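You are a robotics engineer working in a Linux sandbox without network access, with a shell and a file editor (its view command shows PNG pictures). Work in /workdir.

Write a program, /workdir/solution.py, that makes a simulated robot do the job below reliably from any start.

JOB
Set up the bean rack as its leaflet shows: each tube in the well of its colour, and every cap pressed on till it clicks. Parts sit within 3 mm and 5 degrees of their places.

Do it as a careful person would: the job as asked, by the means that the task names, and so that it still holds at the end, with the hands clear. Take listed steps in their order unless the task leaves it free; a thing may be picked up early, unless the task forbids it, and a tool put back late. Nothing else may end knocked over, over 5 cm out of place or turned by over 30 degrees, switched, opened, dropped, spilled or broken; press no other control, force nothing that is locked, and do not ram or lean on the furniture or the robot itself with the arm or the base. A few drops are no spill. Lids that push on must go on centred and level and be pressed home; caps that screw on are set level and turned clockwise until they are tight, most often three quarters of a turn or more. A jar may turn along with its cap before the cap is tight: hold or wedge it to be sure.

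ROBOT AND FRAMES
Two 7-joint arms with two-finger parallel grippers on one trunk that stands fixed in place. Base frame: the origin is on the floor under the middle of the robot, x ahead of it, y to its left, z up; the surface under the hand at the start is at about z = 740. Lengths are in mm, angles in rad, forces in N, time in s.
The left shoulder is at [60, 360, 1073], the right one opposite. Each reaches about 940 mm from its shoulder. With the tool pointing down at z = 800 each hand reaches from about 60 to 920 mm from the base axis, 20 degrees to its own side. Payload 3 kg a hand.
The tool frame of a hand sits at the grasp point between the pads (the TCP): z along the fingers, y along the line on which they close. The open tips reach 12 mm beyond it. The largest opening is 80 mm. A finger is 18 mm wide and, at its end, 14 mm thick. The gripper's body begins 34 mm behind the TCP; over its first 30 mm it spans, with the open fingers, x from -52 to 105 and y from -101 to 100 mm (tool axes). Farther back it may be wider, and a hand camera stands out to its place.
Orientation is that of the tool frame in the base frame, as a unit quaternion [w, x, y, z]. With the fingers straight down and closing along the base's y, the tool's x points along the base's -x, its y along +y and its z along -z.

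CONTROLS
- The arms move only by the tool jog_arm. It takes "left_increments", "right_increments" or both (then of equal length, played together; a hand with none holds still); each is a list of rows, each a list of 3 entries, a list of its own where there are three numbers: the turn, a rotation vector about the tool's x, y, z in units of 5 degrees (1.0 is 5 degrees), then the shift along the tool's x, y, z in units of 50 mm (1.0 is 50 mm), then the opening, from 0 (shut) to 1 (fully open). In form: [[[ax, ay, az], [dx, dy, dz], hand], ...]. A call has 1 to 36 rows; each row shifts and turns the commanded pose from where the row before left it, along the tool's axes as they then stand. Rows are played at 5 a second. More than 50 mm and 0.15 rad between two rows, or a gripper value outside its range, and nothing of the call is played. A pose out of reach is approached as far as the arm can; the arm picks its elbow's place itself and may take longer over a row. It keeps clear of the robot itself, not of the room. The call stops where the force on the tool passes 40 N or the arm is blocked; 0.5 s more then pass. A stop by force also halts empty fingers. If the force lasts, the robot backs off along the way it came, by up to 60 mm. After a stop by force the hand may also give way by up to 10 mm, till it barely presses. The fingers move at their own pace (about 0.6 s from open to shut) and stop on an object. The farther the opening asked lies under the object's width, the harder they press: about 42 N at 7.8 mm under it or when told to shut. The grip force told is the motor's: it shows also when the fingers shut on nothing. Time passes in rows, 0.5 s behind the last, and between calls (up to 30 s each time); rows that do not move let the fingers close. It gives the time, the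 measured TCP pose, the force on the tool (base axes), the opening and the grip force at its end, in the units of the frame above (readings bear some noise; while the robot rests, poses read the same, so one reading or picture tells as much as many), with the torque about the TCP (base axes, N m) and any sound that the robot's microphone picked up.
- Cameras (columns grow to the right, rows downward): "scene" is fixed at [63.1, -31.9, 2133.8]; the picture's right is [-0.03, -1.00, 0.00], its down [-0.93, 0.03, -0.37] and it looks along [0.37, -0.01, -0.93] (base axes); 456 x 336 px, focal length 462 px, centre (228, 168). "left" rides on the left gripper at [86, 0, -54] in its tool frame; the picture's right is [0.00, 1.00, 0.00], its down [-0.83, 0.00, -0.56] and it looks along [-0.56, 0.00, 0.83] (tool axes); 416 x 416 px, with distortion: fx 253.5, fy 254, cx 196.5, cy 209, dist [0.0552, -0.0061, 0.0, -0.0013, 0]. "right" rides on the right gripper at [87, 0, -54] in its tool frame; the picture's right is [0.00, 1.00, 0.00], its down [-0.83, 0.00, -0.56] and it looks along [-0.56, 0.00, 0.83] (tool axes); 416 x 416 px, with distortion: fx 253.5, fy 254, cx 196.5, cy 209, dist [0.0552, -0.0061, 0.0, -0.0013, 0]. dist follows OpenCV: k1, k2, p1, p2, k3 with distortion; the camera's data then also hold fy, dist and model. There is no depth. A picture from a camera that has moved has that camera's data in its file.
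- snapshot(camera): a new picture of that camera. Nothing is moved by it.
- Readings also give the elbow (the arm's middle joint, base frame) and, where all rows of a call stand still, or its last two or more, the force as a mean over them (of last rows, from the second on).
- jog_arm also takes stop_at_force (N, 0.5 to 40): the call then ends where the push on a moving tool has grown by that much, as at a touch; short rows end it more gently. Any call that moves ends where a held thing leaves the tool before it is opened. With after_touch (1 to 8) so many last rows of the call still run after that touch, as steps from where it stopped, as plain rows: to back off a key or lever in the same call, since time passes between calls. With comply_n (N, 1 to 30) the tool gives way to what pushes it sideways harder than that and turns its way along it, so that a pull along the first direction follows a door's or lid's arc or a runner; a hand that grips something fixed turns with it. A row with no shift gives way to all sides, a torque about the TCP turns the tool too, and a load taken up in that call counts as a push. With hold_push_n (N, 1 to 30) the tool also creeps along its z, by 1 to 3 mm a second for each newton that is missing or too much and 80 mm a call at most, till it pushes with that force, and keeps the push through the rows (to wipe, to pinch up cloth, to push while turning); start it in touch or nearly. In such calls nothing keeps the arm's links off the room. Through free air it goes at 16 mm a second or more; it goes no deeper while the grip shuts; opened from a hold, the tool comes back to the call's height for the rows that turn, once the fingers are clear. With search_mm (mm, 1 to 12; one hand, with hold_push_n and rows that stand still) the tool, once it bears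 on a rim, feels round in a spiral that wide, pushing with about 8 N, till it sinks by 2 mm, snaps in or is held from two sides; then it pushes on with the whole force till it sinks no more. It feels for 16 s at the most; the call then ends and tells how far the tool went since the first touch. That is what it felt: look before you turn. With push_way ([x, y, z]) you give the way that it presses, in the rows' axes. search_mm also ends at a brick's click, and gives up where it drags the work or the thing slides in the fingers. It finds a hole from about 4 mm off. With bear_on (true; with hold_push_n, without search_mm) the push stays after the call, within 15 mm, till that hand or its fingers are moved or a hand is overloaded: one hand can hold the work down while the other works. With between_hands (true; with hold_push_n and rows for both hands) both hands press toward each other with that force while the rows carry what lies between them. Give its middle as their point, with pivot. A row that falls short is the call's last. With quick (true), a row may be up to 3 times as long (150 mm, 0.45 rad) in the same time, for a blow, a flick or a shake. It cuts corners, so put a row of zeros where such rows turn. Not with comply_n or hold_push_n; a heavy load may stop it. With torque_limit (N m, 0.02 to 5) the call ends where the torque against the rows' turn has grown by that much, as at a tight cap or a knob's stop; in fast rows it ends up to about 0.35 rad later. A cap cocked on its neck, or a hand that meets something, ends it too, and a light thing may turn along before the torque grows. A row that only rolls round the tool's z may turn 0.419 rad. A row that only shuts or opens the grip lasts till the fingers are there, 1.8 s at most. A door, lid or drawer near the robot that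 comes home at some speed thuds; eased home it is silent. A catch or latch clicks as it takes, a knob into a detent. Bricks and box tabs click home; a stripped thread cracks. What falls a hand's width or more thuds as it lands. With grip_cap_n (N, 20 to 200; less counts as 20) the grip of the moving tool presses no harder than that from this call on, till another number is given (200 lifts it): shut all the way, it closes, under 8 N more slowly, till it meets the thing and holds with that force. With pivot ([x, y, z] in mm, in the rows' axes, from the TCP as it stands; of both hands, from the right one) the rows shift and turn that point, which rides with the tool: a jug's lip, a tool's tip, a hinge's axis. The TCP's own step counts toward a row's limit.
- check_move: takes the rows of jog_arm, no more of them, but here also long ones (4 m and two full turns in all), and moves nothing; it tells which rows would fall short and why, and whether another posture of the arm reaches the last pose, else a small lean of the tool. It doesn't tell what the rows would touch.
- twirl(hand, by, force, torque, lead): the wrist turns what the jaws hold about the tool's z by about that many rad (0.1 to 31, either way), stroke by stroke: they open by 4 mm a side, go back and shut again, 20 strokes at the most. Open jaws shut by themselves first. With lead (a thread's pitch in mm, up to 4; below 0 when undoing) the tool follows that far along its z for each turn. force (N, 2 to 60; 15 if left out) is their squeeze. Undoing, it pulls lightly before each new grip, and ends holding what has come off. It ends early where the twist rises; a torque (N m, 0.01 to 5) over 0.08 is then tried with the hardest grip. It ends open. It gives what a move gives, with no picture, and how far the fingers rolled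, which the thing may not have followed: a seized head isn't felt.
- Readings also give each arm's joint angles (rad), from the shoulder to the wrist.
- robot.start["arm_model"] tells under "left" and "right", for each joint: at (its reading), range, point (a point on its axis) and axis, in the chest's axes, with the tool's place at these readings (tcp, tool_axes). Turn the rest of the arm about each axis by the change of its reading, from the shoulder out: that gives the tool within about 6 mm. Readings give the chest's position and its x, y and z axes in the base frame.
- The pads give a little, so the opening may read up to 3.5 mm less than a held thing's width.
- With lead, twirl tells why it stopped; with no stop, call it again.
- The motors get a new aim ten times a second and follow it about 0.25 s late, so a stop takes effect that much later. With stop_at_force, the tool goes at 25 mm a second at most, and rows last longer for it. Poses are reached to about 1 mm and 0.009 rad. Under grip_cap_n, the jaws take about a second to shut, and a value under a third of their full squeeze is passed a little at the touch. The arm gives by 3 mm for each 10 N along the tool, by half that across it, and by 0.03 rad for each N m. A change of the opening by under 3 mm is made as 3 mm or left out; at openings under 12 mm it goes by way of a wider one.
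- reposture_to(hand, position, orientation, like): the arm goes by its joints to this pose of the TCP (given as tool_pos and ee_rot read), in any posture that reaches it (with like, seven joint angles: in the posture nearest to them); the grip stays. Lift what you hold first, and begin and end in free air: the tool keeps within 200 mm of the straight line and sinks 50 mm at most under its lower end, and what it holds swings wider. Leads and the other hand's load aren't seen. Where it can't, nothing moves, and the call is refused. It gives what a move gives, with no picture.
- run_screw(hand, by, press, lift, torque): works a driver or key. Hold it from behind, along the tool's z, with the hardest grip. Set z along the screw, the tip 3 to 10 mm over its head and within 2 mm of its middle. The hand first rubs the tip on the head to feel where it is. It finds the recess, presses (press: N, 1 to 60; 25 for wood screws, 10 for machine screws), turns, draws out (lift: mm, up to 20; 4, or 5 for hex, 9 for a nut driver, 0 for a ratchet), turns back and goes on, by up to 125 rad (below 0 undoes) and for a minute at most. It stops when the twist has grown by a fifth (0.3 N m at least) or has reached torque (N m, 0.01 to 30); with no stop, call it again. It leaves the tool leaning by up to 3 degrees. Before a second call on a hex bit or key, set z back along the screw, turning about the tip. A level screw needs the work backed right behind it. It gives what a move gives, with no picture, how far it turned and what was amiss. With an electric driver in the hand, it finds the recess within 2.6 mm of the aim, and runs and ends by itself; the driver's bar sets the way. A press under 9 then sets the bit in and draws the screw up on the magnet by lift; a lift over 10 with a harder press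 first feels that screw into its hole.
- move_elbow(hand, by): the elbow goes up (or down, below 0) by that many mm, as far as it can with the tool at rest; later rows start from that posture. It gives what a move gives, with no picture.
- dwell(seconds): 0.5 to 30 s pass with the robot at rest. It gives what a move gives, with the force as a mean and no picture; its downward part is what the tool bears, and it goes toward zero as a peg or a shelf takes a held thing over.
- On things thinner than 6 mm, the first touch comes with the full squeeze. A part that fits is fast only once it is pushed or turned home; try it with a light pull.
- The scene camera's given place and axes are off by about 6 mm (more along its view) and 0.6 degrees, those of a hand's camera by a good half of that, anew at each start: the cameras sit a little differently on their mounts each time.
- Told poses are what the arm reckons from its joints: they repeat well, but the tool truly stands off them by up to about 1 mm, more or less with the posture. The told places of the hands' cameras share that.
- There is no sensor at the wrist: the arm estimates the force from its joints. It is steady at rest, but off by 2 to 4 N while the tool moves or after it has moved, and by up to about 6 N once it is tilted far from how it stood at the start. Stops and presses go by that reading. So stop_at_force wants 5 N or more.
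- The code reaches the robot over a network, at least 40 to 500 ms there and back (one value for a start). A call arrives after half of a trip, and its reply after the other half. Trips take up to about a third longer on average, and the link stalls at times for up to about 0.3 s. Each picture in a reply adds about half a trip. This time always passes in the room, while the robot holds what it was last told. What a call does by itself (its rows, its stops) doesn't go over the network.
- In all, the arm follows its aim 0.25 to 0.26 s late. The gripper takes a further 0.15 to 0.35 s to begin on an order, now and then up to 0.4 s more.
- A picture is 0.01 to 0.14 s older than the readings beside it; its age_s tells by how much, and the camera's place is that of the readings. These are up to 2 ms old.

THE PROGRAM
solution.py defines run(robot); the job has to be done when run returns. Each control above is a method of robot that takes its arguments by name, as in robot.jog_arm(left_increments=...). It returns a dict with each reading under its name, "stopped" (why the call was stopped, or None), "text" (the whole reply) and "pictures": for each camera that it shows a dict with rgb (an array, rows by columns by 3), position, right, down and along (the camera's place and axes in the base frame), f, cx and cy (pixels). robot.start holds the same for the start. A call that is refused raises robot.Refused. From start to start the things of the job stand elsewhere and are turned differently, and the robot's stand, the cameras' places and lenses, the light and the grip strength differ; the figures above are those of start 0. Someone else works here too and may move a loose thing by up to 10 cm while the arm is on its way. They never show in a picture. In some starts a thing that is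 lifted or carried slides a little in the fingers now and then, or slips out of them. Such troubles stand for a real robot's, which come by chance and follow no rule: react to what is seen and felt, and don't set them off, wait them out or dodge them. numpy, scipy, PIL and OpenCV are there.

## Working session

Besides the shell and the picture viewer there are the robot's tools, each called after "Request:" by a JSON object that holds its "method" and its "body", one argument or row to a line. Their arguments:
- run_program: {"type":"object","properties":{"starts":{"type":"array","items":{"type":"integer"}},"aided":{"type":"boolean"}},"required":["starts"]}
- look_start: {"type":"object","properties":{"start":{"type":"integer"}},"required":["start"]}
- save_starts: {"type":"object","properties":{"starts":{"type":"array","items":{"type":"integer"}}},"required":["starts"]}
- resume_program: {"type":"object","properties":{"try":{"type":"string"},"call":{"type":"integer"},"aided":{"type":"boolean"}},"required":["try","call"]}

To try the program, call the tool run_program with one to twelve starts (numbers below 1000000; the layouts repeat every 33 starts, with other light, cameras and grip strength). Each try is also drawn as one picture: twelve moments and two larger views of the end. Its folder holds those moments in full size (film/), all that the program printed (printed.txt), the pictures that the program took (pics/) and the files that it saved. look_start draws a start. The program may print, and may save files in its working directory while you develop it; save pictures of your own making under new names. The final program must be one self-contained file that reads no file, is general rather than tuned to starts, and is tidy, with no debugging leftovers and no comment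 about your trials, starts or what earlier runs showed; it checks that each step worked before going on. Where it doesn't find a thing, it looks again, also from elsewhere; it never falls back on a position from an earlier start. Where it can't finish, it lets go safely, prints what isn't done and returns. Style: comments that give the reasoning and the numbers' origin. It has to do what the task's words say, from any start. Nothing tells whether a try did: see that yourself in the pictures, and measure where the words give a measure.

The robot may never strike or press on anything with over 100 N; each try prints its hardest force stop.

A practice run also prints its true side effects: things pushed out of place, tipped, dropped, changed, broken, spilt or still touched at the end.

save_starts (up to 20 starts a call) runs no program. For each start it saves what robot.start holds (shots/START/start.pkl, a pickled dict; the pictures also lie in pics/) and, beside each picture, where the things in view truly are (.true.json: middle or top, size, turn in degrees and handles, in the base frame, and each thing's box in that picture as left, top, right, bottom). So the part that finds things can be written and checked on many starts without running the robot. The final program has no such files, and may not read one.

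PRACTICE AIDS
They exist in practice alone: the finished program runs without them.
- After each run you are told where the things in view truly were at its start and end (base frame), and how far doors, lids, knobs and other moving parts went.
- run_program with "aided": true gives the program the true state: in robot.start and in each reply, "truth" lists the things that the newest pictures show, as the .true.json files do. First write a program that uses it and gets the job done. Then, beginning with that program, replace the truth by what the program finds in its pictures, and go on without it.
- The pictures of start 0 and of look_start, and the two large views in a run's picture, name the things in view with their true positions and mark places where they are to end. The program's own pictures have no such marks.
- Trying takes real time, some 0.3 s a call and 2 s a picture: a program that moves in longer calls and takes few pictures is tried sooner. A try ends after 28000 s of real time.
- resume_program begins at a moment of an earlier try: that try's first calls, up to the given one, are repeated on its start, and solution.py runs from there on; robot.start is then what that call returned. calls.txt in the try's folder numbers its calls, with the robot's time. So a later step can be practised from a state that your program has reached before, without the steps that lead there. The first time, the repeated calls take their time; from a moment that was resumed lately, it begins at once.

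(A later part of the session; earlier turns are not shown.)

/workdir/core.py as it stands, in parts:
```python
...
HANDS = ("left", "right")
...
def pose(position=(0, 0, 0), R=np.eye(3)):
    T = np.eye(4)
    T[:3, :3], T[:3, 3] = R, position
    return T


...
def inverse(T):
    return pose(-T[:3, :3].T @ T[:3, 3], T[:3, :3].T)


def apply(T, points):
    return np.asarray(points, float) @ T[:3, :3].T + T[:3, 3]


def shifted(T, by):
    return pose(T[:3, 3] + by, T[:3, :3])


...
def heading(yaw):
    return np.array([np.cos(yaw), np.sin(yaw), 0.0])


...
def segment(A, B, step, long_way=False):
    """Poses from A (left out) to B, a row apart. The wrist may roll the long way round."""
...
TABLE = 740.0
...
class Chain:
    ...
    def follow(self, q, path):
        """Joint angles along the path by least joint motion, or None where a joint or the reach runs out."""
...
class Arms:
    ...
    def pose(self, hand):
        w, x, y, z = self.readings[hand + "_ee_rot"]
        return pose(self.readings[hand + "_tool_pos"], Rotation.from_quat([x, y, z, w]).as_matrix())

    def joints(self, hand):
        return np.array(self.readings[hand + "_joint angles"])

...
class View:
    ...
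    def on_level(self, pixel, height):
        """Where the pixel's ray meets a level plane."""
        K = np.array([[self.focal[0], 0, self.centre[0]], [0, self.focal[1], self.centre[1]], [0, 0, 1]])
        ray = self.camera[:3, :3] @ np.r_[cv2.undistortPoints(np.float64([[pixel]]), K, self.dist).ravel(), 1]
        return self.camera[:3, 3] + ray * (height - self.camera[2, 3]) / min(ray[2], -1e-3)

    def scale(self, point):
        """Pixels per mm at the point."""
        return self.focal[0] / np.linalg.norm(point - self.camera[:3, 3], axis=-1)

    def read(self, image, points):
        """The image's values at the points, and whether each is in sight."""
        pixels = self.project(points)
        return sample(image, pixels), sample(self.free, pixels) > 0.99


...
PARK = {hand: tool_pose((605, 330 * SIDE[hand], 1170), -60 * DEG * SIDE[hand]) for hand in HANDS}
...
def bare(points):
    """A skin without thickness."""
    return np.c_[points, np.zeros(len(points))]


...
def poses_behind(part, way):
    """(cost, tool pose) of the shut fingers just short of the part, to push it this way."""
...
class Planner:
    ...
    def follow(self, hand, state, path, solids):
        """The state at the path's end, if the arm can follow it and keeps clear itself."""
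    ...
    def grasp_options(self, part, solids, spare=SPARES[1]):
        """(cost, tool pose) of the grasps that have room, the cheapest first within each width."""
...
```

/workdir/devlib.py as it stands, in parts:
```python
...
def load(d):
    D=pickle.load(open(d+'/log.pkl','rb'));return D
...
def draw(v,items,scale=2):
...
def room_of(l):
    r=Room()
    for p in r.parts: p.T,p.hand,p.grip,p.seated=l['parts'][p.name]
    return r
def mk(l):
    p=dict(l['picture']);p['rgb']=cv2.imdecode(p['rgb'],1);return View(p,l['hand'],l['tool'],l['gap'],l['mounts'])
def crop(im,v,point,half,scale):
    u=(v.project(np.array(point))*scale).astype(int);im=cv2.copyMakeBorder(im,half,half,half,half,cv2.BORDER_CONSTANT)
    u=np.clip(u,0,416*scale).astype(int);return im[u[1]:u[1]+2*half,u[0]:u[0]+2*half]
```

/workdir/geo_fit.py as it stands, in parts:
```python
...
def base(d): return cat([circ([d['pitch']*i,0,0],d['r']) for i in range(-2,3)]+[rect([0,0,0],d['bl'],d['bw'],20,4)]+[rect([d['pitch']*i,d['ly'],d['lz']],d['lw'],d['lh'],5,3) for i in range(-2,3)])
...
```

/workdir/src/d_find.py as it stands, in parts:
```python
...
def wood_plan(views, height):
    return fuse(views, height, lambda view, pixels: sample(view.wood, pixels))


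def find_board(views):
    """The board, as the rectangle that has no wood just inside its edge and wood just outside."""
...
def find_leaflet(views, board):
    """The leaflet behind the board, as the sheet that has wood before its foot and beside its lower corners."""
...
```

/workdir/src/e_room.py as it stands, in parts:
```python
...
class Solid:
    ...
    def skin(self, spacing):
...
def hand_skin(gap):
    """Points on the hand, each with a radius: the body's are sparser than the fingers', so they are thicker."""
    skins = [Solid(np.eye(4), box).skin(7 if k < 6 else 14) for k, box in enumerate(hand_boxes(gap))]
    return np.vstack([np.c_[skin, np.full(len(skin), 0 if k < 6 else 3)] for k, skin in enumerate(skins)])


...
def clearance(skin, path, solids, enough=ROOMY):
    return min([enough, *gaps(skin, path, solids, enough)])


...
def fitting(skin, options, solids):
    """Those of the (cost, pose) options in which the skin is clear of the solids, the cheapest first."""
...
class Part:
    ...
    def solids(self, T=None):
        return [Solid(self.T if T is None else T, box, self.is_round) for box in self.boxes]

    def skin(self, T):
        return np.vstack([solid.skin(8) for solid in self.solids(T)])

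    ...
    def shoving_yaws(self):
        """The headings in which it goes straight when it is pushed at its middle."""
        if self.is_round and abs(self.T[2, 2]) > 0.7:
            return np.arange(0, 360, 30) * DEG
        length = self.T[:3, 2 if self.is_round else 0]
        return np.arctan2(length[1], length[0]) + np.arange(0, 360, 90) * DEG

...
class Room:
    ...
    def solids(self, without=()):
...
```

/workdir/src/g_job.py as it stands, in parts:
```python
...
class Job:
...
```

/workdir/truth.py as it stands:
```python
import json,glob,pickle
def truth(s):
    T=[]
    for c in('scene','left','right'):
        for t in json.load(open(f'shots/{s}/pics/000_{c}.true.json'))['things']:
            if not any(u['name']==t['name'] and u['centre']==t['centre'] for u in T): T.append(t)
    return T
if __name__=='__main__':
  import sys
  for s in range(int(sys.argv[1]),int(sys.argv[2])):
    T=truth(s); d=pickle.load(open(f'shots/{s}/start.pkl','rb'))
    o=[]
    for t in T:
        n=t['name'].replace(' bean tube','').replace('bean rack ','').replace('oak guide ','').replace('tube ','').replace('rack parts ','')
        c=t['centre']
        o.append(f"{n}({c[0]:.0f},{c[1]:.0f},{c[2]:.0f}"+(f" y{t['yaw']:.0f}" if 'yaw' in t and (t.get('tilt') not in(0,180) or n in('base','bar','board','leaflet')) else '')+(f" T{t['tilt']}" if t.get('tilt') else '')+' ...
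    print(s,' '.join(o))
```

Request:
{"method": "run_program", "body": {
  "starts": [165,168,171,174,177,180,183,186],
  "aided": true
}}

```text
start 165: the program ran to its end; ended at 1344 s after 577 calls; force stops 0; side effects: none; picture: runs/030_start165/film.png
truly, at the start (base frame, mm): bean rack base middle [699.0, 17.0, 788.0], turned -91.0 degrees; oak guide bar middle [565.0, 18.0, 770.0], turned -91.0 degrees; red bean tube middle [550.0, 281.0, 804.0], turned -173.0 degrees; yellow bean tube middle [646.0, 302.0, 803.0], turned 22.0 degrees; green bean tube middle [442.0, 197.0, 755.0], turned -77.0 degrees; blue bean tube middle [720.0, 301.0, 803.0], turned -91.0 degrees; purple bean tube middle [827.0, 181.0, 755.0], turned -90.0 degrees; tube cap middle [818.0, 76.0, 749.0], turned 168.0 degrees; tube cap middle [682.0, -238.0, 765.0], turned 89.0 degrees; tube cap middle [492.0, -90.0, 757.0], turned -121.0 degrees; tube cap middle [675.0, -169.0, 765.0], turned 81.0 degrees; tube cap middle [511.0, -277.0, 757.0], turned 74.0 degrees; rack parts board middle [640.0, 18.0, 752.0], turned -91.0 degrees
truly, at the end (base frame, mm): bean rack base middle [330.0, 22.0, 772.0], turned -91.0 degrees; oak guide bar middle [336.0, 22.0, 797.0], turned -91.0 degrees; red bean tube middle [338.0, 122.0, 800.0], turned 156.0 degrees; yellow bean tube middle [337.0, 72.0, 800.0], turned 128.0 degrees; green bean tube middle [337.0, 22.0, 800.0], turned 10.0 degrees; blue bean tube middle [335.0, -28.0, 800.0], turned -104.0 degrees; purple bean tube middle [334.0, -78.0, 800.0], turned 116.0 degrees; tube cap middle [335.0, -28.0, 842.0], turned -3.0 degrees; tube cap middle [337.0, 22.0, 842.0], turned 151.0 degrees; tube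 cap middle [334.0, -78.0, 842.0], turned 159.0 degrees; tube cap middle [338.0, 122.0, 842.0], turned 126.0 degrees; tube cap middle [337.0, 72.0, 842.0], turned -35.0 degrees; red napkin middle [603.0, -479.0, 748.0], its own corners [[572.0, -352.0, 741.0], [641.0, -534.0, 754.0], [619.0, -432.0, 755.0], [730.0, -485.0, 749.0]], 36% lying open
Trouble: the yellow tube has left the fingers
Trouble: the cap for the red tube has left the fingers
Trouble: the cap for the yellow tube has left the fingers
Trouble: the cap for the yellow tube has left the fingers
The rack is set up, and all five caps have clicked.

start 168: the program ran to its end; ended at 1382 s after 569 calls; force stops 0; side effects: none; picture: runs/030_start168/film.png
truly, at the start (base frame, mm): bean rack base middle [778.0, 148.0, 788.0], turned -81.0 degrees; oak guide bar middle [615.0, 100.0, 770.0], turned -90.0 degrees; red bean tube middle [661.0, 294.0, 804.0], turned 90.0 degrees; yellow bean tube middle [672.0, 102.0, 804.0], turned -35.0 degrees; green bean tube middle [523.0, 237.0, 788.0], turned -150.0 degrees; blue bean tube middle [800.0, 358.0, 803.0], turned -147.0 degrees; purple bean tube middle [699.0, 453.0, 755.0], turned 180.0 degrees; tube cap middle [743.0, -146.0, 765.0], turned 97.0 degrees; tube cap middle [582.0, -155.0, 765.0], turned -28.0 degrees; tube cap middle [496.0, 17.0, 749.0], turned 92.0 degrees; tube cap middle [660.0, -115.0, 765.0], turned -61.0 degrees; tube cap middle [593.0, -82.0, 765.0], turned 110.0 degrees; rack parts board middle [690.0, 100.0, 752.0], turned -90.0 degrees
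truly, at the end (base frame, mm): bean rack base middle [377.0, -24.0, 772.0], turned -89.0 degrees; oak guide bar middle [383.0, -24.0, 797.0], turned -89.0 degrees; red bean tube middle [381.0, 76.0, 800.0], turned 44.0 degrees; yellow bean tube middle [383.0, 25.0, 800.0], turned -78.0 degrees; green bean tube middle [384.0, -25.0, 800.0], turned -180.0 degrees; blue bean tube middle [385.0, -74.0, 800.0], turned 124.0 degrees; purple bean tube middle [385.0, -125.0, 800.0], turned 58.0 degrees; tube cap middle [385.0, -125.0, 842.0], turned -25.0 degrees; tube cap middle [384.0, -25.0, 842.0], turned 166.0 degrees; tube cap middle [381.0, 76.0, 842.0], turned 120.0 degrees; tube cap middle [383.0, 25.0, 842.0], turned -32.0 degrees; tube cap middle [385.0, -74.0, 842.0], turned 89.0 degrees; red napkin middle [653.0, -379.0, 748.0], its own corners [[622.0, -252.0, 741.0], [691.0, -434.0, 754.0], [669.0, -332.0, 755.0], [780.0, -385.0, 749.0]], 36% lying open
Trouble: the red tube does not seem to sit right
Trouble: the cap for the red tube has left the fingers
Trouble: the cap for the red tube has left the fingers
Trouble: the cap for the green tube has left the fingers
Trouble: the cap for the purple tube is not where it was
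The rack is set up, and all five caps have clicked.

start 171: the program ran to its end; ended at 1626 s after 700 calls; force stops 0; side effects: none; picture: runs/030_start171/film.png
truly, at the start (base frame, mm): bean rack base middle [699.0, -50.0, 788.0], turned -90.0 degrees; oak guide bar middle [565.0, -50.0, 770.0], turned -90.0 degrees; red bean tube middle [464.0, 33.0, 788.0], turned -30.0 degrees; yellow bean tube middle [836.0, 162.0, 755.0], turned 89.0 degrees; green bean tube middle [540.0, 199.0, 804.0], turned -85.0 degrees; blue bean tube middle [713.0, 209.0, 803.0], turned 134.0 degrees; purple bean tube middle [645.0, 183.0, 803.0], turned -41.0 degrees; tube cap middle [568.0, -296.0, 765.0], turned -144.0 degrees; tube cap middle [497.0, -171.0, 758.0], turned 172.0 degrees; tube cap middle [499.0, -27.0, 758.0], turned -99.0 degrees; tube cap middle [627.0, -177.0, 765.0], turned -95.0 degrees; tube cap middle [732.0, -320.0, 765.0], turned -147.0 degrees; rack parts board middle [640.0, -50.0, 752.0], turned -90.0 degrees; bean rack leaflet middle [899.0, -245.0, 873.0], turned -86.0 degrees
truly, at the end (base frame, mm): bean rack base middle [330.0, 0.0, 772.0], turned -90.0 degrees; oak guide bar middle [336.0, 1.0, 797.0], turned -90.0 degrees; red bean tube middle [337.0, 101.0, 800.0], turned -62.0 degrees; yellow bean tube middle [337.0, 50.0, 800.0], turned 27.0 degrees; green bean tube middle [336.0, 0.0, 800.0], turned -124.0 degrees; blue bean tube middle [337.0, -49.0, 800.0], turned 75.0 degrees; purple bean tube middle [337.0, -99.0, 800.0], turned -85.0 degrees; tube cap middle [337.0, 50.0, 842.0], turned -84.0 degrees; tube cap middle [337.0, 101.0, 842.0], turned -94.0 degrees; tube cap middle [198.0, 16.0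, 55.0], turned -153.0 degrees; tube cap middle [337.0, -49.0, 842.0], turned 150.0 degrees; tube cap middle [336.0, 0.0, 842.0], turned -102.0 degrees; rack parts board middle [640.0, -50.0, 752.0], turned -90.0 degrees
Trouble: the cap for the red tube has left the fingers
Trouble: the fingers missed the cap for the yellow tube
Trouble: the cap for the yellow tube has left the fingers
Trouble: the cap for the green tube is not where it was
Trouble: the cap for the green tube has left the fingers
Trouble: the cap for the purple tube was not found
Trouble: the cap for the purple tube was not found
Trouble: the cap for the purple tube was not found
Trouble: the cap for the purple tube was not found
call cap

start 174: the program ran to its end; ended at 1734 s after 700 calls; force stops 0; side effects: br cap0 on the floor; picture: runs/030_start174/film.png
truly, at the start (base frame, mm): bean rack base middle [699.0, 50.0, 788.0], turned -90.0 degrees; oak guide bar middle [565.0, 50.0, 770.0], turned -90.0 degrees; red bean tube middle [592.0, 402.0, 755.0], turned 180.0 degrees; yellow bean tube middle [835.0, 282.0, 755.0], turned -89.0 degrees; green bean tube middle [520.0, 269.0, 804.0], turned 173.0 degrees; blue bean tube middle [700.0, 286.0, 803.0], turned 88.0 degrees; purple bean tube middle [628.0, 204.0, 804.0], turned -4.0 degrees; tube cap middle [529.0, -254.0, 757.0], turned 132.0 degrees; tube cap middle [729.0, -221.0, 765.0], turned -29.0 degrees; tube cap middle [663.0, -188.0, 765.0], turned 84.0 degrees; tube cap middle [632.0, -252.0, 758.0], turned 140.0 degrees; tube cap middle [547.0, -147.0, 765.0], turned 57.0 degrees; red napkin middle [603.0, -429.0, 748.0], its own corners [[572.0, -302.0, 741.0], [641.0, -484.0, 754.0], [619.0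, -382.0, 755.0], [730.0, -435.0, 749.0]], 36% lying open; rack parts board middle [640.0, 50.0, 752.0], turned -90.0 degrees; bean rack leaflet middle [904.0, -239.0, 873.0], turned -92.0 degrees
truly, at the end (base frame, mm): bean rack base middle [329.0, 0.0, 772.0], turned -90.0 degrees; oak guide bar middle [335.0, 0.0, 797.0], turned -90.0 degrees; red bean tube middle [335.0, 101.0, 800.0], turned -11.0 degrees; yellow bean tube middle [335.0, 50.0, 800.0], turned -124.0 degrees; green bean tube middle [335.0, 1.0, 800.0], turned 129.0 degrees; blue bean tube middle [335.0, -50.0, 800.0], turned 29.0 degrees; purple bean tube middle [335.0, -100.0, 800.0], turned -49.0 degrees; tube cap middle [335.0, 1.0, 842.0], turned 47.0 degrees; tube cap middle [335.0, 50.0, 842.0], turned 158.0 degrees; tube cap middle [335.0, 101.0, 842.0], turned 94.0 degrees; bean rack leaflet middle [904.0, -239.0, 873.0], turned -92.0 degrees; red napkin middle [603.0, -429.0, 748.0], its own corners [[572.0, -302.0, 741.0], [641.0, -484.0, 754.0], [619.0, -382.0, 755.0], [730.0, -435.0, 749.0]], 36% lying open; rack parts board middle [640.0, 50.0, 752.0], turned -90.0 degrees
Trouble: the base has left the fingers
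Trouble: the fingers missed the base
Trouble: the fingers missed the cap for the yellow tube
Trouble: the cap for the purple tube has left the fingers
Trouble: the cap for the purple tube has left the fingers
Trouble: the cap for the purple tube was not found
Trouble: the cap for the purple tube was not found
Trouble: the cap for the purple tube was not found
Trouble: the cap for the purple tube was not found
call cap

start 177: the program ran to its end; ended at 1862 s after 700 calls; force stops 0; side effects: none; picture: runs/030_start177/film.png
truly, at the start (base frame, mm): bean rack base middle [799.0, 50.0, 788.0], turned -90.0 degrees; oak guide bar middle [665.0, 50.0, 770.0], turned -90.0 degrees; red bean tube middle [562.0, 165.0, 788.0], turned 116.0 degrees; yellow bean tube middle [668.0, 409.0, 755.0], turned 177.0 degrees; green bean tube middle [630.0, 364.0, 788.0], turned 129.0 degrees; blue bean tube middle [854.0, 270.0, 803.0], turned 50.0 degrees; purple bean tube middle [861.0, 403.0, 755.0], turned -5.0 degrees; tube cap middle [800.0, -161.0, 765.0], turned 56.0 degrees; tube cap middle [598.0, -8.0, 758.0], turned 159.0 degrees; tube cap middle [725.0, -116.0, 765.0], turned -177.0 degrees; tube cap middle [763.0, -288.0, 749.0], turned 150.0 degrees; tube cap middle [656.0, -256.0, 757.0], turned -64.0 degrees
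truly, at the end (base frame, mm): bean rack base middle [429.0, -75.0, 772.0], turned -90.0 degrees; oak guide bar middle [435.0, -75.0, 797.0], turned -90.0 degrees; red bean tube middle [436.0, 25.0, 800.0], turned 82.0 degrees; yellow bean tube middle [435.0, -24.0, 800.0], turned 10.0 degrees; green bean tube middle [435.0, -76.0, 800.0], turned -170.0 degrees; blue bean tube middle [434.0, -126.0, 800.0], turned -11.0 degrees; purple bean tube middle [434.0, -175.0, 800.0], turned 177.0 degrees; tube cap middle [436.0, 25.0, 842.0], turned 86.0 degrees; tube cap middle [435.0, -24.0, 842.0], turned 84.0 degrees; tube cap middle [435.0, -76.0, 842.0], turned -135.0 degrees; tube cap middle [489.0, -177.0, 758.0], turned -15.0 degrees; rack parts board middle [740.0, 50.0, 752.0], turned -90.0 degrees; red napkin middle [703.0, -429.0, 748.0], its own corners [[672.0, -302.0, 741.0], [741.0, -484.0, 754.0], [719.0, -382.0, 755.0], [830.0, -435.0, 749.0]], 36% lying open
Trouble: the cap for the red tube has left the fingers
Trouble: the cap for the red tube has left the fingers
Trouble: the cap for the red tube has left the fingers
Trouble: the cap for the red tube has left the fingers
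Trouble: the cap for the blue tube is out of reach
Trouble: the cap for the blue tube is out of reach
Trouble: the cap for the blue tube is out of reach
Trouble: the cap for the purple tube was not found
call cap

start 180: the program ran to its end; ended at 1832 s after 700 calls; force stops 0; side effects: br cap3 on the floor; br cap4 on the floor; picture: runs/030_start180/film.png
truly, at the start (base frame, mm): bean rack base middle [758.0, 173.0, 788.0], turned -89.0 degrees; oak guide bar middle [565.0, 100.0, 770.0], turned -90.0 degrees; red bean tube middle [443.0, 169.0, 755.0], turned 91.0 degrees; yellow bean tube middle [726.0, 450.0, 755.0], turned 5.0 degrees; green bean tube middle [621.0, 253.0, 804.0], turned -6.0 degrees; blue bean tube middle [626.0, 125.0, 804.0], turned -152.0 degrees; purple bean tube middle [434.0, 105.0, 755.0], turned -91.0 degrees; tube cap middle [506.0, -189.0, 757.0], turned 89.0 degrees; tube cap middle [678.0, -125.0, 765.0], turned 3.0 degrees; tube cap middle [465.0, -33.0, 749.0], turned -78.0 degrees; tube cap middle [561.0, -170.0, 765.0], turned 31.0 degrees; tube cap middle [616.0, -83.0, 765.0], turned -101.0 degrees; red napkin middle [603.0, -379.0, 748.0], its own corners [[572.0, -252.0, 741.0], [641.0, -434.0, 754.0], [619.0, -332.0, 755.0], [730.0, -385.0, 749.0]], 36% lying open; rack parts board middle [640.0, 100.0, 752.0], turned -90.0 degrees; bean rack leaflet middle [910.0, -170.0, 873.0], turned -90.0 degrees
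truly, at the end (base frame, mm): bean rack base middle [314.0, 1.0, 772.0], turned -90.0 degrees; oak guide bar middle [320.0, 1.0, 797.0], turned -90.0 degrees; red bean tube middle [321.0, 102.0, 800.0], turned 101.0 degrees; yellow bean tube middle [321.0, 50.0, 800.0], turned 169.0 degrees; green bean tube middle [319.0, 1.0, 800.0], turned -51.0 degrees; blue bean tube middle [319.0, -48.0, 800.0], turned 162.0 degrees; purple bean tube middle [319.0, -98.0, 800.0], turned -55.0 degrees; tube cap middle [321.0, 102.0, 842.0], turned 152.0 degrees; tube cap middle [321.0, 50.0, 842.0], turned 137.0 degrees; rack parts board middle [640.0, 100.0, 752.0], turned -90.0 degrees; red napkin middle [603.0, -379.0, 748.0], its own corners [[572.0, -252.0, 741.0], [641.0, -434.0, 754.0], [619.0, -332.0, 755.0], [730.0, -385.0, 749.0]], 36% lying open; bean rack leaflet middle [910.0, -170.0, 873.0], turned -90.0 degrees
Trouble: the cap for the red tube has left the fingers
Trouble: the cap for the red tube has left the fingers
Trouble: the cap for the red tube has left the fingers
Trouble: the cap for the green tube was not found
Trouble: the cap for the green tube was not found
Trouble: the cap for the green tube was not found
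Trouble: the cap for the blue tube was not found
Trouble: the cap for the blue tube was not found
call cap

start 183: the program ran to its end; ended at 1941 s after 700 calls; force stops 0; side effects: none; picture: runs/030_start183/film.png
truly, at the start (base frame, mm): bean rack base middle [733.0, 40.0, 788.0], turned -88.0 degrees; oak guide bar middle [565.0, 50.0, 770.0], turned -90.0 degrees; red bean tube middle [494.0, 320.0, 788.0], turned -117.0 degrees; yellow bean tube middle [736.0, 322.0, 803.0], turned -44.0 degrees; green bean tube middle [461.0, 260.0, 788.0], turned 54.0 degrees; blue bean tube middle [644.0, 161.0, 803.0], turned -119.0 degrees; purple bean tube middle [716.0, 266.0, 803.0], turned -134.0 degrees; tube cap middle [497.0, -217.0, 758.0], turned 19.0 degrees; tube cap middle [637.0, -226.0, 765.0], turned 167.0 degrees; tube cap middle [620.0, -104.0, 765.0], turned 179.0 degrees; tube cap middle [498.0, -51.0, 758.0], turned -93.0 degrees; tube cap middle [652.0, 103.0, 765.0], turned 77.0 degrees; rack parts board middle [640.0, 50.0, 752.0], turned -90.0 degrees; bean rack leaflet middle [910.0, -220.0, 873.0], turned -90.0 degrees; red napkin middle [603.0, -429.0, 748.0], its own corners [[572.0, -302.0, 741.0], [641.0, -484.0, 754.0], [619.0, -382.0, 755.0], [730.0, -435.0, 749.0]], 36% lying open
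truly, at the end (base frame, mm): bean rack base middle [330.0, 1.0, 772.0], turned -90.0 degrees; oak guide bar middle [336.0, 1.0, 797.0], turned -90.0 degrees; red bean tube middle [336.0, 101.0, 800.0], turned -132.0 degrees; yellow bean tube middle [335.0, 52.0, 800.0], turned -75.0 degrees; green bean tube middle [335.0, 1.0, 800.0], turned 37.0 degrees; blue bean tube middle [335.0, -49.0, 800.0], turned -163.0 degrees; purple bean tube middle [336.0, -99.0, 800.0], turned -180.0 degrees; tube cap middle [336.0, 101.0, 842.0], turned 108.0 degrees; tube cap middle [335.0, 1.0, 842.0], turned -163.0 degrees; tube cap middle [387.0, -36.0, 758.0], turned -8.0 degrees; tube cap middle [335.0, 52.0, 842.0], turned -71.0 degrees; tube cap middle [335.0, -49.0, 842.0], turned 109.0 degrees; bean rack leaflet middle [910.0, -220.0, 873.0], turned -90.0 degrees; red napkin middle [603.0, -429.0, 748.0], its own corners [[572.0, -302.0, 741.0], [641.0, -484.0, 754.0], [619.0, -382.0, 755.0], [730.0, -435.0, 749.0]], 36% lying open; shipping label middle [575.0, -675.0, 815.0], turned -90.0 degrees
Trouble: the cap for the red tube has left the fingers
Trouble: the cap for the red tube has left the fingers
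Trouble: the cap for the red tube has left the fingers
Trouble: the cap for the purple tube is out of reach
Trouble: the cap for the purple tube is out of reach
Trouble: the cap for the purple tube is out of reach
Trouble: the cap for the purple tube is out of reach
Trouble: the cap for the purple tube is out of reach
call cap

start 186: the program ran to its end; ended at 914 s after 427 calls; force stops 0; side effects: none; picture: runs/030_start186/film.png
truly, at the start (base frame, mm): bean rack base middle [722.0, 38.0, 788.0], turned 96.0 degrees; oak guide bar middle [564.0, 21.0, 770.0], turned -89.0 degrees; red bean tube middle [441.0, 186.0, 755.0], turned -92.0 degrees; yellow bean tube middle [753.0, 219.0, 803.0], turned -116.0 degrees; green bean tube middle [490.0, 72.0, 788.0], turned -119.0 degrees; blue bean tube middle [655.0, 282.0, 803.0], turned -180.0 degrees; purple bean tube middle [760.0, 274.0, 803.0], turned 70.0 degrees; tube cap middle [608.0, -217.0, 765.0], turned -17.0 degrees; tube cap middle [732.0, -280.0, 758.0], turned -155.0 degrees; tube cap middle [624.0, -111.0, 765.0], turned -167.0 degrees; tube cap middle [495.0, 20.0, 758.0], turned -82.0 degrees; tube cap middle [534.0, -202.0, 765.0], turned 148.0 degrees; rack parts board middle [639.0, 22.0, 752.0], turned -89.0 degrees; bean rack leaflet middle [897.0, -330.0, 873.0], turned -92.0 degrees; red napkin middle [603.0, -479.0, 748.0], its own corners [[572.0, -352.0, 741.0], [641.0, -534.0, 754.0], [619.0, -432.0, 755.0], [730.0, -485.0, 749.0]], 36% lying open
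truly, at the end (base frame, mm): bean rack base middle [339.0, 20.0, 772.0], turned 90.0 degrees; oak guide bar middle [333.0, 20.0, 797.0], turned -90.0 degrees; red bean tube middle [333.0, -80.0, 800.0], turned 17.0 degrees; yellow bean tube middle [333.0, -29.0, 800.0], turned -146.0 degrees; green bean tube middle [332.0, 20.0, 800.0], turned -165.0 degrees; blue bean tube middle [333.0, 70.0, 800.0], turned 138.0 degrees; purple bean tube middle [333.0, 119.0, 800.0], turned 12.0 degrees; tube cap middle [333.0, 70.0, 842.0], turned 128.0 degrees; tube cap middle [333.0, 119.0, 842.0], turned -165.0 degrees; tube cap middle [332.0, 20.0, 842.0], turned 79.0 degrees; tube cap middle [333.0, -80.0, 842.0], turned -39.0 degrees; tube cap middle [333.0, -29.0, 842.0], turned 178.0 degrees; red napkin middle [603.0, -479.0, 748.0], its own corners [[572.0, -352.0, 741.0], [641.0, -534.0, 754.0], [619.0, -432.0, 755.0], [730.0, -485.0, 749.0]], 36% lying open; bean rack leaflet middle [897.0, -330.0, 873.0], turned -92.0 degrees
Trouble: the cap for the red tube has left the fingers
Trouble: the cap for the yellow tube has left the fingers
Trouble: the cap for the green tube has left the fingers
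The rack is set up, and all five caps have clicked.
```

```bash
cd /workdir && grep -h DROP runs/030_start1{71,74,77,80,83}/dbg.txt | awk '{printf "%s | ", $0}' | sed 's/  */ /g; s/DROP cap for the//g'; echo; cat > t50.py <<'E'
from devlib import *
rows=[]
for d in ('runs/030_start177','runs/030_start183'):
    L=load(d)['log'];idx=[i for i,l in enumerate(L) if l['tag']=='tour'][-40:];caps={}
    for i in idx:
        for t in L[i]['truth']:
            if 'cap' in t['name'] and t['centre'][2]<835: caps[tuple(t['centre'])]=t
    print(d,[(t['centre'],t['tilt'],t['yaw']) for t in caps.values()]);r=room_of(L[-1])
    print([(c.T[:3,3],c.T[:3,2].round(2)) for c in r.caps if c.T is not None and not c.seated],r.base.T[:3,3])
    vs=[mk(L[i]) for i in idx[-24:]]
    for P in caps:
        P=np.array(P);near=sorted([v for v in vs if v.scale(P)>.45 and v.read(v.free,P)[1]],key=lambda v:-v.scale(P))[:7]
        ims=[crop(draw(v,[],2),v,P,100,2) for v in near]
        while len(ims)<7: ims.append(0*ims[0])
        rows.append(np.hstack(ims))
cv2.imwrite('m.png',np.vstack(rows))
E
OMP_NUM_THREADS=1 python3 t50.py; sed -n 215,290p src/f_plan.py
```

```text
  red tube [-99.5 26.9 143.4] |  yellow tube [-59.8 -43.2 145.3] |  green tube [ -9.6 -50.1 145.8] |  purple tube [105. 46.9 141.4] |  purple tube [119.1 -49.5 145.1] |  red tube [-100.7 -48.1 146. ] |  red tube [-97.1 46.8 145.8] |  red tube [-122. -44.4 145.5] |  red tube [-113.3 -21.3 145.4] |  red tube [-101.5 -41.2 144.8] |  red tube [-94.5 -24.9 146. ] |  red tube [-84.4 21.5 144.5] |  red tube [-92.2 50.2 146.5] |  red tube [-104.4 49. 145.2] | 
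runs/030_start177 [([208.0, 77.0, 55.0], 180, 27.0), ([489.0, -177.0, 758.0], 90, -15.0)]
[(array([ 488.6, -176.3,  757.2]), array([ 0.2,  1. , -0. ]))] [435.  -74.5 759.1]
    def shove(self, part):
        """How to push a part with the shut fingers to where it can be taken: one stroke, or the first of two."""
        room, ways = self.room, [heading(yaw) for yaw in part.shoving_yaws()]
        others, skin = room.solids(without=[part]), hand_skin(0)
        behind = lru_cache(maxsize=None)(lambda k: list(poses_behind(part, ways[k])))

        def offset(plan):
            return sum((ways[k] * length for k, length in plan), np.zeros(3))

        def longer(plan):
            """The plans with one more stroke that the part has room for. What it touches does not count for 10 mm."""
            body = bare(part.skin(shifted(part.T, offset(plan) + 4 * Z)))
            for k, way in enumerate(ways):
                for length in (25, 45, 70, 110, 160, 220):
                    farthest = part.T[:3, 3] + offset(plan) + way * (length + 40)  # it may roll on a little
                    if (abs(way @ offset(plan)) > 1 or not room.is_safe(farthest)
                            or not is_clear(body, segment(pose(way * 10), pose(way * length), 5), others, -2)):
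                        break
                    yield plan + ((k, length),)

        @lru_cache(maxsize=None)
        def last_move(plan):
            before, stroke = offset(plan[:-1]), offset(plan[-1:])
            ends = [(cost, shifted(tool, before + stroke)) for cost, tool in behind(plan[-1][0])]
            with imagined(part, before):
                solids = room.solids()

            def move_to(cost, hand, end):
                tool = shifted(end, -stroke)
                path = segment(tool, end, 10) + segment(end, backed(end), 15)
                move = is_clear(skin, path, others) and self.reach(
                    cost, hand, self.state(hand), tool, backed(tool), [0], solids)
                return move._replace(stroke=stroke) if move and self.follow(hand, move.end, path, others) else None

            options = [(cost + awkwardness(hand, end), hand, end) for cost, end in fitting(skin, ends, others)
                       for hand in HANDS if has_room(hand, end) and has_room(hand, shifted(end, -stroke))]
            return cheapest(options, move_to, enough=2)

        def work_out(cost, plan):
            with imagined(part, offset(plan)):
                pick = self.pick(part, None, enough=1)
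            return last_move(plan[:1])._replace(cost=cost + pick.cost) if pick and last_move(plan) else None

        def best_of(plans):
            return cheapest([(np.linalg.norm(offset(plan)) / 60, plan) for plan in plans], work_out)

        singles = list(longer(()))
        doubles = (double for single in singles if last_move(single) for double in longer(single))
        return best_of(singles) or best_of(doubles)

    def handover(self, part, places, meeting):
        """The giver's route to the meeting, and the taker's move to hold the part from its upper end."""
        giver, taker, solids = part.hand, OTHER[part.hand], self.room.solids()
        giver_boxes, holds = hand_boxes(part.width), list(second_holds(part, part.grip))
        offers = [tool_pose(meeting, -SIDE[giver] * (90 + swivel) * DEG, -lean * DEG) @ pose(R=turn(Z * roll * DEG))
                  for swivel in (0, -20, 20) for lean in range(15, 106, 15) for roll in range(0, 360, 30)]
        options = []
        for (k, offer), (cost, hold) in itertools.product(enumerate(offers), holds):
            tool = offer @ hold
            if SIDE[taker] * tool[1, 2] < 0 and tool[2, 2] < 0.3:  # the taker comes from its own side
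                for hand, T in ((giver, offer), (taker, tool)):  # each had best point down, or a little forward
                    cost += (lean_of(T) / (60 * DEG)) ** 2 + 2 * T[0, 2] ** 2 - T[0, 2] + awkwardness(hand, T)
                options.append((cost, k, tool))

        @lru_cache(maxsize=None)
        def offering(k):
            opening = part.width + SPARES[0]
            route, end = self.route(giver, self.state(giver), offers[k], opening, solids, part, part.grip)
            back = segment(offers[k], backed(offers[k]), 30)
            if end and is_clear(hand_skin(opening), back, solids, TRAVEL) and self.follow(giver, end, back, solids):
                return route, self.strain(giver, end)
            return None, 0

        def work_out(cost, k, tool):
            route, strain = offering(k)
            around = solids + [Solid(offers[k], box) for box in giver_boxes] + part.solids(offers[k] @ part.grip)Traceback (most recent call last):
  File "/workdir/t50.py", line 14, in <module>
    while len(ims)<7: ims.append(0*ims[0])
                                   ~~~^^^
IndexError: list index out of range
```

View /workdir/m.png

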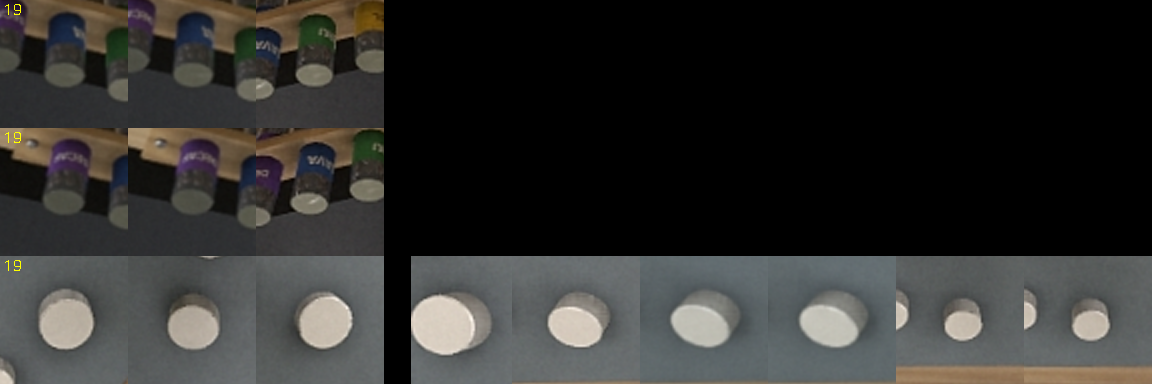

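```bash
cd /workdir && sed -n 1,40p sim.py; cat src/b_arms.py | sed -n 1,60p
```

```text
# offline: run the job's logic on true layouts, with kinematics only
from devlib import *
from multiprocessing import Pool
import traceback,io,contextlib
def true_room(room,s):
    T=truth(s);tt=get(T,'rack parts')[0]
    room.board=pose((*tt['centre'][:2],BOARD),turn(Z*tt['yaw']*DEG))
    tl=get(T,'bean rack leaf')
    room.leaflet=pose((*tl[0]['centre'][:2],TABLE),turn(Z*tl[0]['yaw']*DEG))@pose((0,-96,0)) if tl else room.board@pose((280,160,-16))
    room.wood=np.ones(GRID.shape[:2],np.float32)
    t=get(T,'bean rack base')[0];R=turn(Z*t['yaw']*DEG)
    if t['tilt']: R=turn(Y*t['tilt']*DEG)@R
    room.base.T=pose(t['centre'],R)@pose((0,6,-13.5))
    t=get(T,'oak')[0];room.bar.T=pose(t['centre'],turn(Z*t['yaw']*DEG))@pose(Z*5)
    for u in room.tubes:
        t=get(T,u.colour+' bean')[0];u.T=pose(t['centre'],axes(heading((t['yaw']-90+180*(s>=33))*DEG),Z) if t['tilt']>45 else np.eye(3))
    for u,t in zip(room.caps,get(T,'tube cap')):
        R=np.eye(3)
        if t['tilt']>150: R=turn(np.pi*X)
        elif t['tilt']>10:
            l=apply(inverse(room.board),t['centre']);k=(np.abs(l[:2])-BOARD_HALF).argmax();o=room.board[:3,k]*np.sign(l[k])
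            R=axes(Z+np.tan(t['tilt']*DEG)*o,o)
        u.T=pose(t['centre'],R)
class Fake:
    class Refused(Exception): pass
    def __init__(s,start): s.start=start
def desc(tool):
    l,y=lean_and_yaw(tool);return f"y{y/DEG:.0f}l{lean_of(tool)/DEG:.0f}"
class SimArms(Arms):
    def pose(s,h): return s.aim[h] if hasattr(s,'aim') else Arms.pose(s,h)
    def play(s,h,path,**o):
        C=s.chain[h];q=s.joints(h);tr=C.follow(q,path)
        if tr is None:
            s.out.append('<short>');C2=Chain.__new__(Chain);C2.__dict__=dict(C.__dict__);C2.range=C.range+[-.09,.09];tr=C2.follow(q,path)
            if tr is None: return 'fell short'
        s.readings[h+'_joint angles']=tr[-1];s.aim[h]=path[-1]
        if h=='left': s.ymax=max(s.ymax,max(C.forward(x)[1][3,1] for x in tr))
    def reposture(s,h,goal,q):
        s.out.append('R' if distance(goal,s.aim[h])<5 else 'NOPARK'+str(s.aim[h][:3,3]));s.aim[h]=goal;s.readings[h+'_joint angles']=q
class SimJob(Job):

# ---------------------------------------------------------------- arms

class Chain:
    """The joints of one arm, to foresee whether it can follow a path."""

    def __init__(self, model, chest):
        self.at, self.range = np.array(model["at"]), np.array(model["range"])
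        self.point = apply(chest, model["point"])
        self.axis = unit(np.array(model["axis"]) @ chest[:3, :3].T)
        self.tool = chest @ pose(model["tcp"], np.array(model["tool_axes"]).T)

    def forward(self, q):
        """The tool's pose, and each joint's point and axis."""
        R, p, points, directions = np.eye(3), np.zeros(3), [], []
        for point, axis, angle in zip(self.point, self.axis, q - self.at):
            points.append(R @ point + p)
            directions.append(R @ axis)
            R = R @ turn(axis * angle)
            p = points[-1] - R @ point
        return pose(p, R) @ self.tool, np.array(points), np.array(directions)

    def follow(self, q, path):
        """Joint angles along the path by least joint motion, or None where a joint or the reach runs out."""
        track = []
        for goal in path:
            for _ in range(8):
                T, points, directions = self.forward(q)
                error = np.r_[(goal[:3, 3] - T[:3, 3]) / 300,  # 300 mm, about a link's length, weigh as 1 rad
                              cv2.Rodrigues(goal[:3, :3] @ T[:3, :3].T)[0].ravel()]
                if np.linalg.norm(error) < 0.004:
                    break
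                J = np.vstack([np.cross(directions, T[:3, 3] - points).T / 300, directions.T])
                q = q + J.T @ np.linalg.solve(J @ J.T + 2e-3 * np.eye(6), error)
                q = np.clip(q, self.range[:, 0] + 0.1, self.range[:, 1] - 0.1)
                q[3] = max(q[3], 0.65)  # a straighter elbow is singular and feels forces badly
            else:
                return None
            track.append(q)
        return track


class Arms:
    """Moves the arms and keeps their newest readings."""

    def __init__(self, robot):
        self.robot, self.readings = robot, dict(robot.start)
        chest = pose(robot.start["chest position"], np.array(robot.start["chest axes"]).T)
        self.chain = {h: Chain(robot.start["arm_model"][h], chest) for h in HANDS}
        self.aim = {h: self.pose(h) for h in HANDS}
        self.opening = {h: min(self.gap(h), 80.0) for h in HANDS}
        self.clicked = False

    def pose(self, hand):
        w, x, y, z = self.readings[hand + "_ee_rot"]
        return pose(self.readings[hand + "_tool_pos"], Rotation.from_quat([x, y, z, w]).as_matrix())

    def joints(self, hand):
        return np.array(self.readings[hand + "_joint angles"])
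```

```bash
cd /workdir && cat > case.py <<'E'
from devlib import *
class Fake:
    class Refused(Exception): pass
    def __init__(s,start): s.start=start
def scene(d,i=-1):
    D=load(d);L=D['log'];job=Job(Fake(D['start']));r=job.room
    for p in r.parts: p.T,p.hand,p.grip,p.seated=L[i]['parts'][p.name]
    vs=[mk(dict(l,mounts=L[i]['mounts'])) for l in L[:14]];r.board=find_board(vs);r.leaflet=find_leaflet(vs,r.board);r.wood=wood_plan(vs,TABLE)
    a=job.arms
    for h in HANDS:
        a.readings[h+'_joint angles']=a.chain[h].follow(a.joints(h),segment(a.aim[h],PARK[h],40))[-1];a.aim[h]=PARK[h]
    return job,r,job.planner
E
cat > t51.py <<'E'
from case import *
for d in ('runs/030_start177','runs/030_start183'):
    job,r,pl=scene(d);c=[c for c in r.caps if c.T is not None and not c.seated][0]
    print(d,apply(inverse(r.base.T),c.T[:3,3]),(inverse(r.base.T)@c.T)[:3,2].round(2),'grasps',len(list(pl.grasp_options(c,r.solids()))))
    others=r.solids(without=[c]);body=bare(c.skin(shifted(c.T,4*Z)))
    for yaw in c.shoving_yaws():
        w=heading(yaw);b=list(poses_behind(c,w));f=list(fitting(hand_skin(0),b,others))
        print('  way',(r.base.T[:3,:3].T@w).round(2),len(b),len(f),[round(clearance(body,segment(pose(w*10),pose(w*l),5),others),1) for l in (25,45,70,110,160)])
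E
OMP_NUM_THREADS=1 python3 t51.py | sed 's/np.float64//g'
```

```text
runs/030_start177 [101.4  54.2  -1.7] [-1.   0.2 -0. ] grasps 0
  way [-1.   0.2  0. ] 504 12 [15.0, 15.0, 15.0, 15.0, 15.0]
  way [-0.2 -1.  -0. ] 504 40 [15.0, 15.0, 15.0, 15.0, 15.0]
  way [ 1.  -0.2 -0. ] 504 8 [15.0, 15.0, 15.0, 15.0, 15.0]
  way [0.2 1.  0. ] 504 0 [15.0, 15.0, 15.0, 15.0, 15.0]
runs/030_start183 [37.  52.8 -0.2] [-1.   0.1 -0. ] grasps 0
  way [-1.   0.1  0. ] 504 0 [15.0, 15.0, 15.0, 15.0, 15.0]
  way [-0.1 -1.  -0. ] 504 34 [15.0, 15.0, 15.0, 15.0, 15.0]
  way [ 1.  -0.1 -0. ] 504 9 [15.0, 15.0, 15.0, 15.0, 15.0]
  way [0.1 1.  0. ] 504 0 [15.0, 15.0, 15.0, 15.0, 15.0]
```

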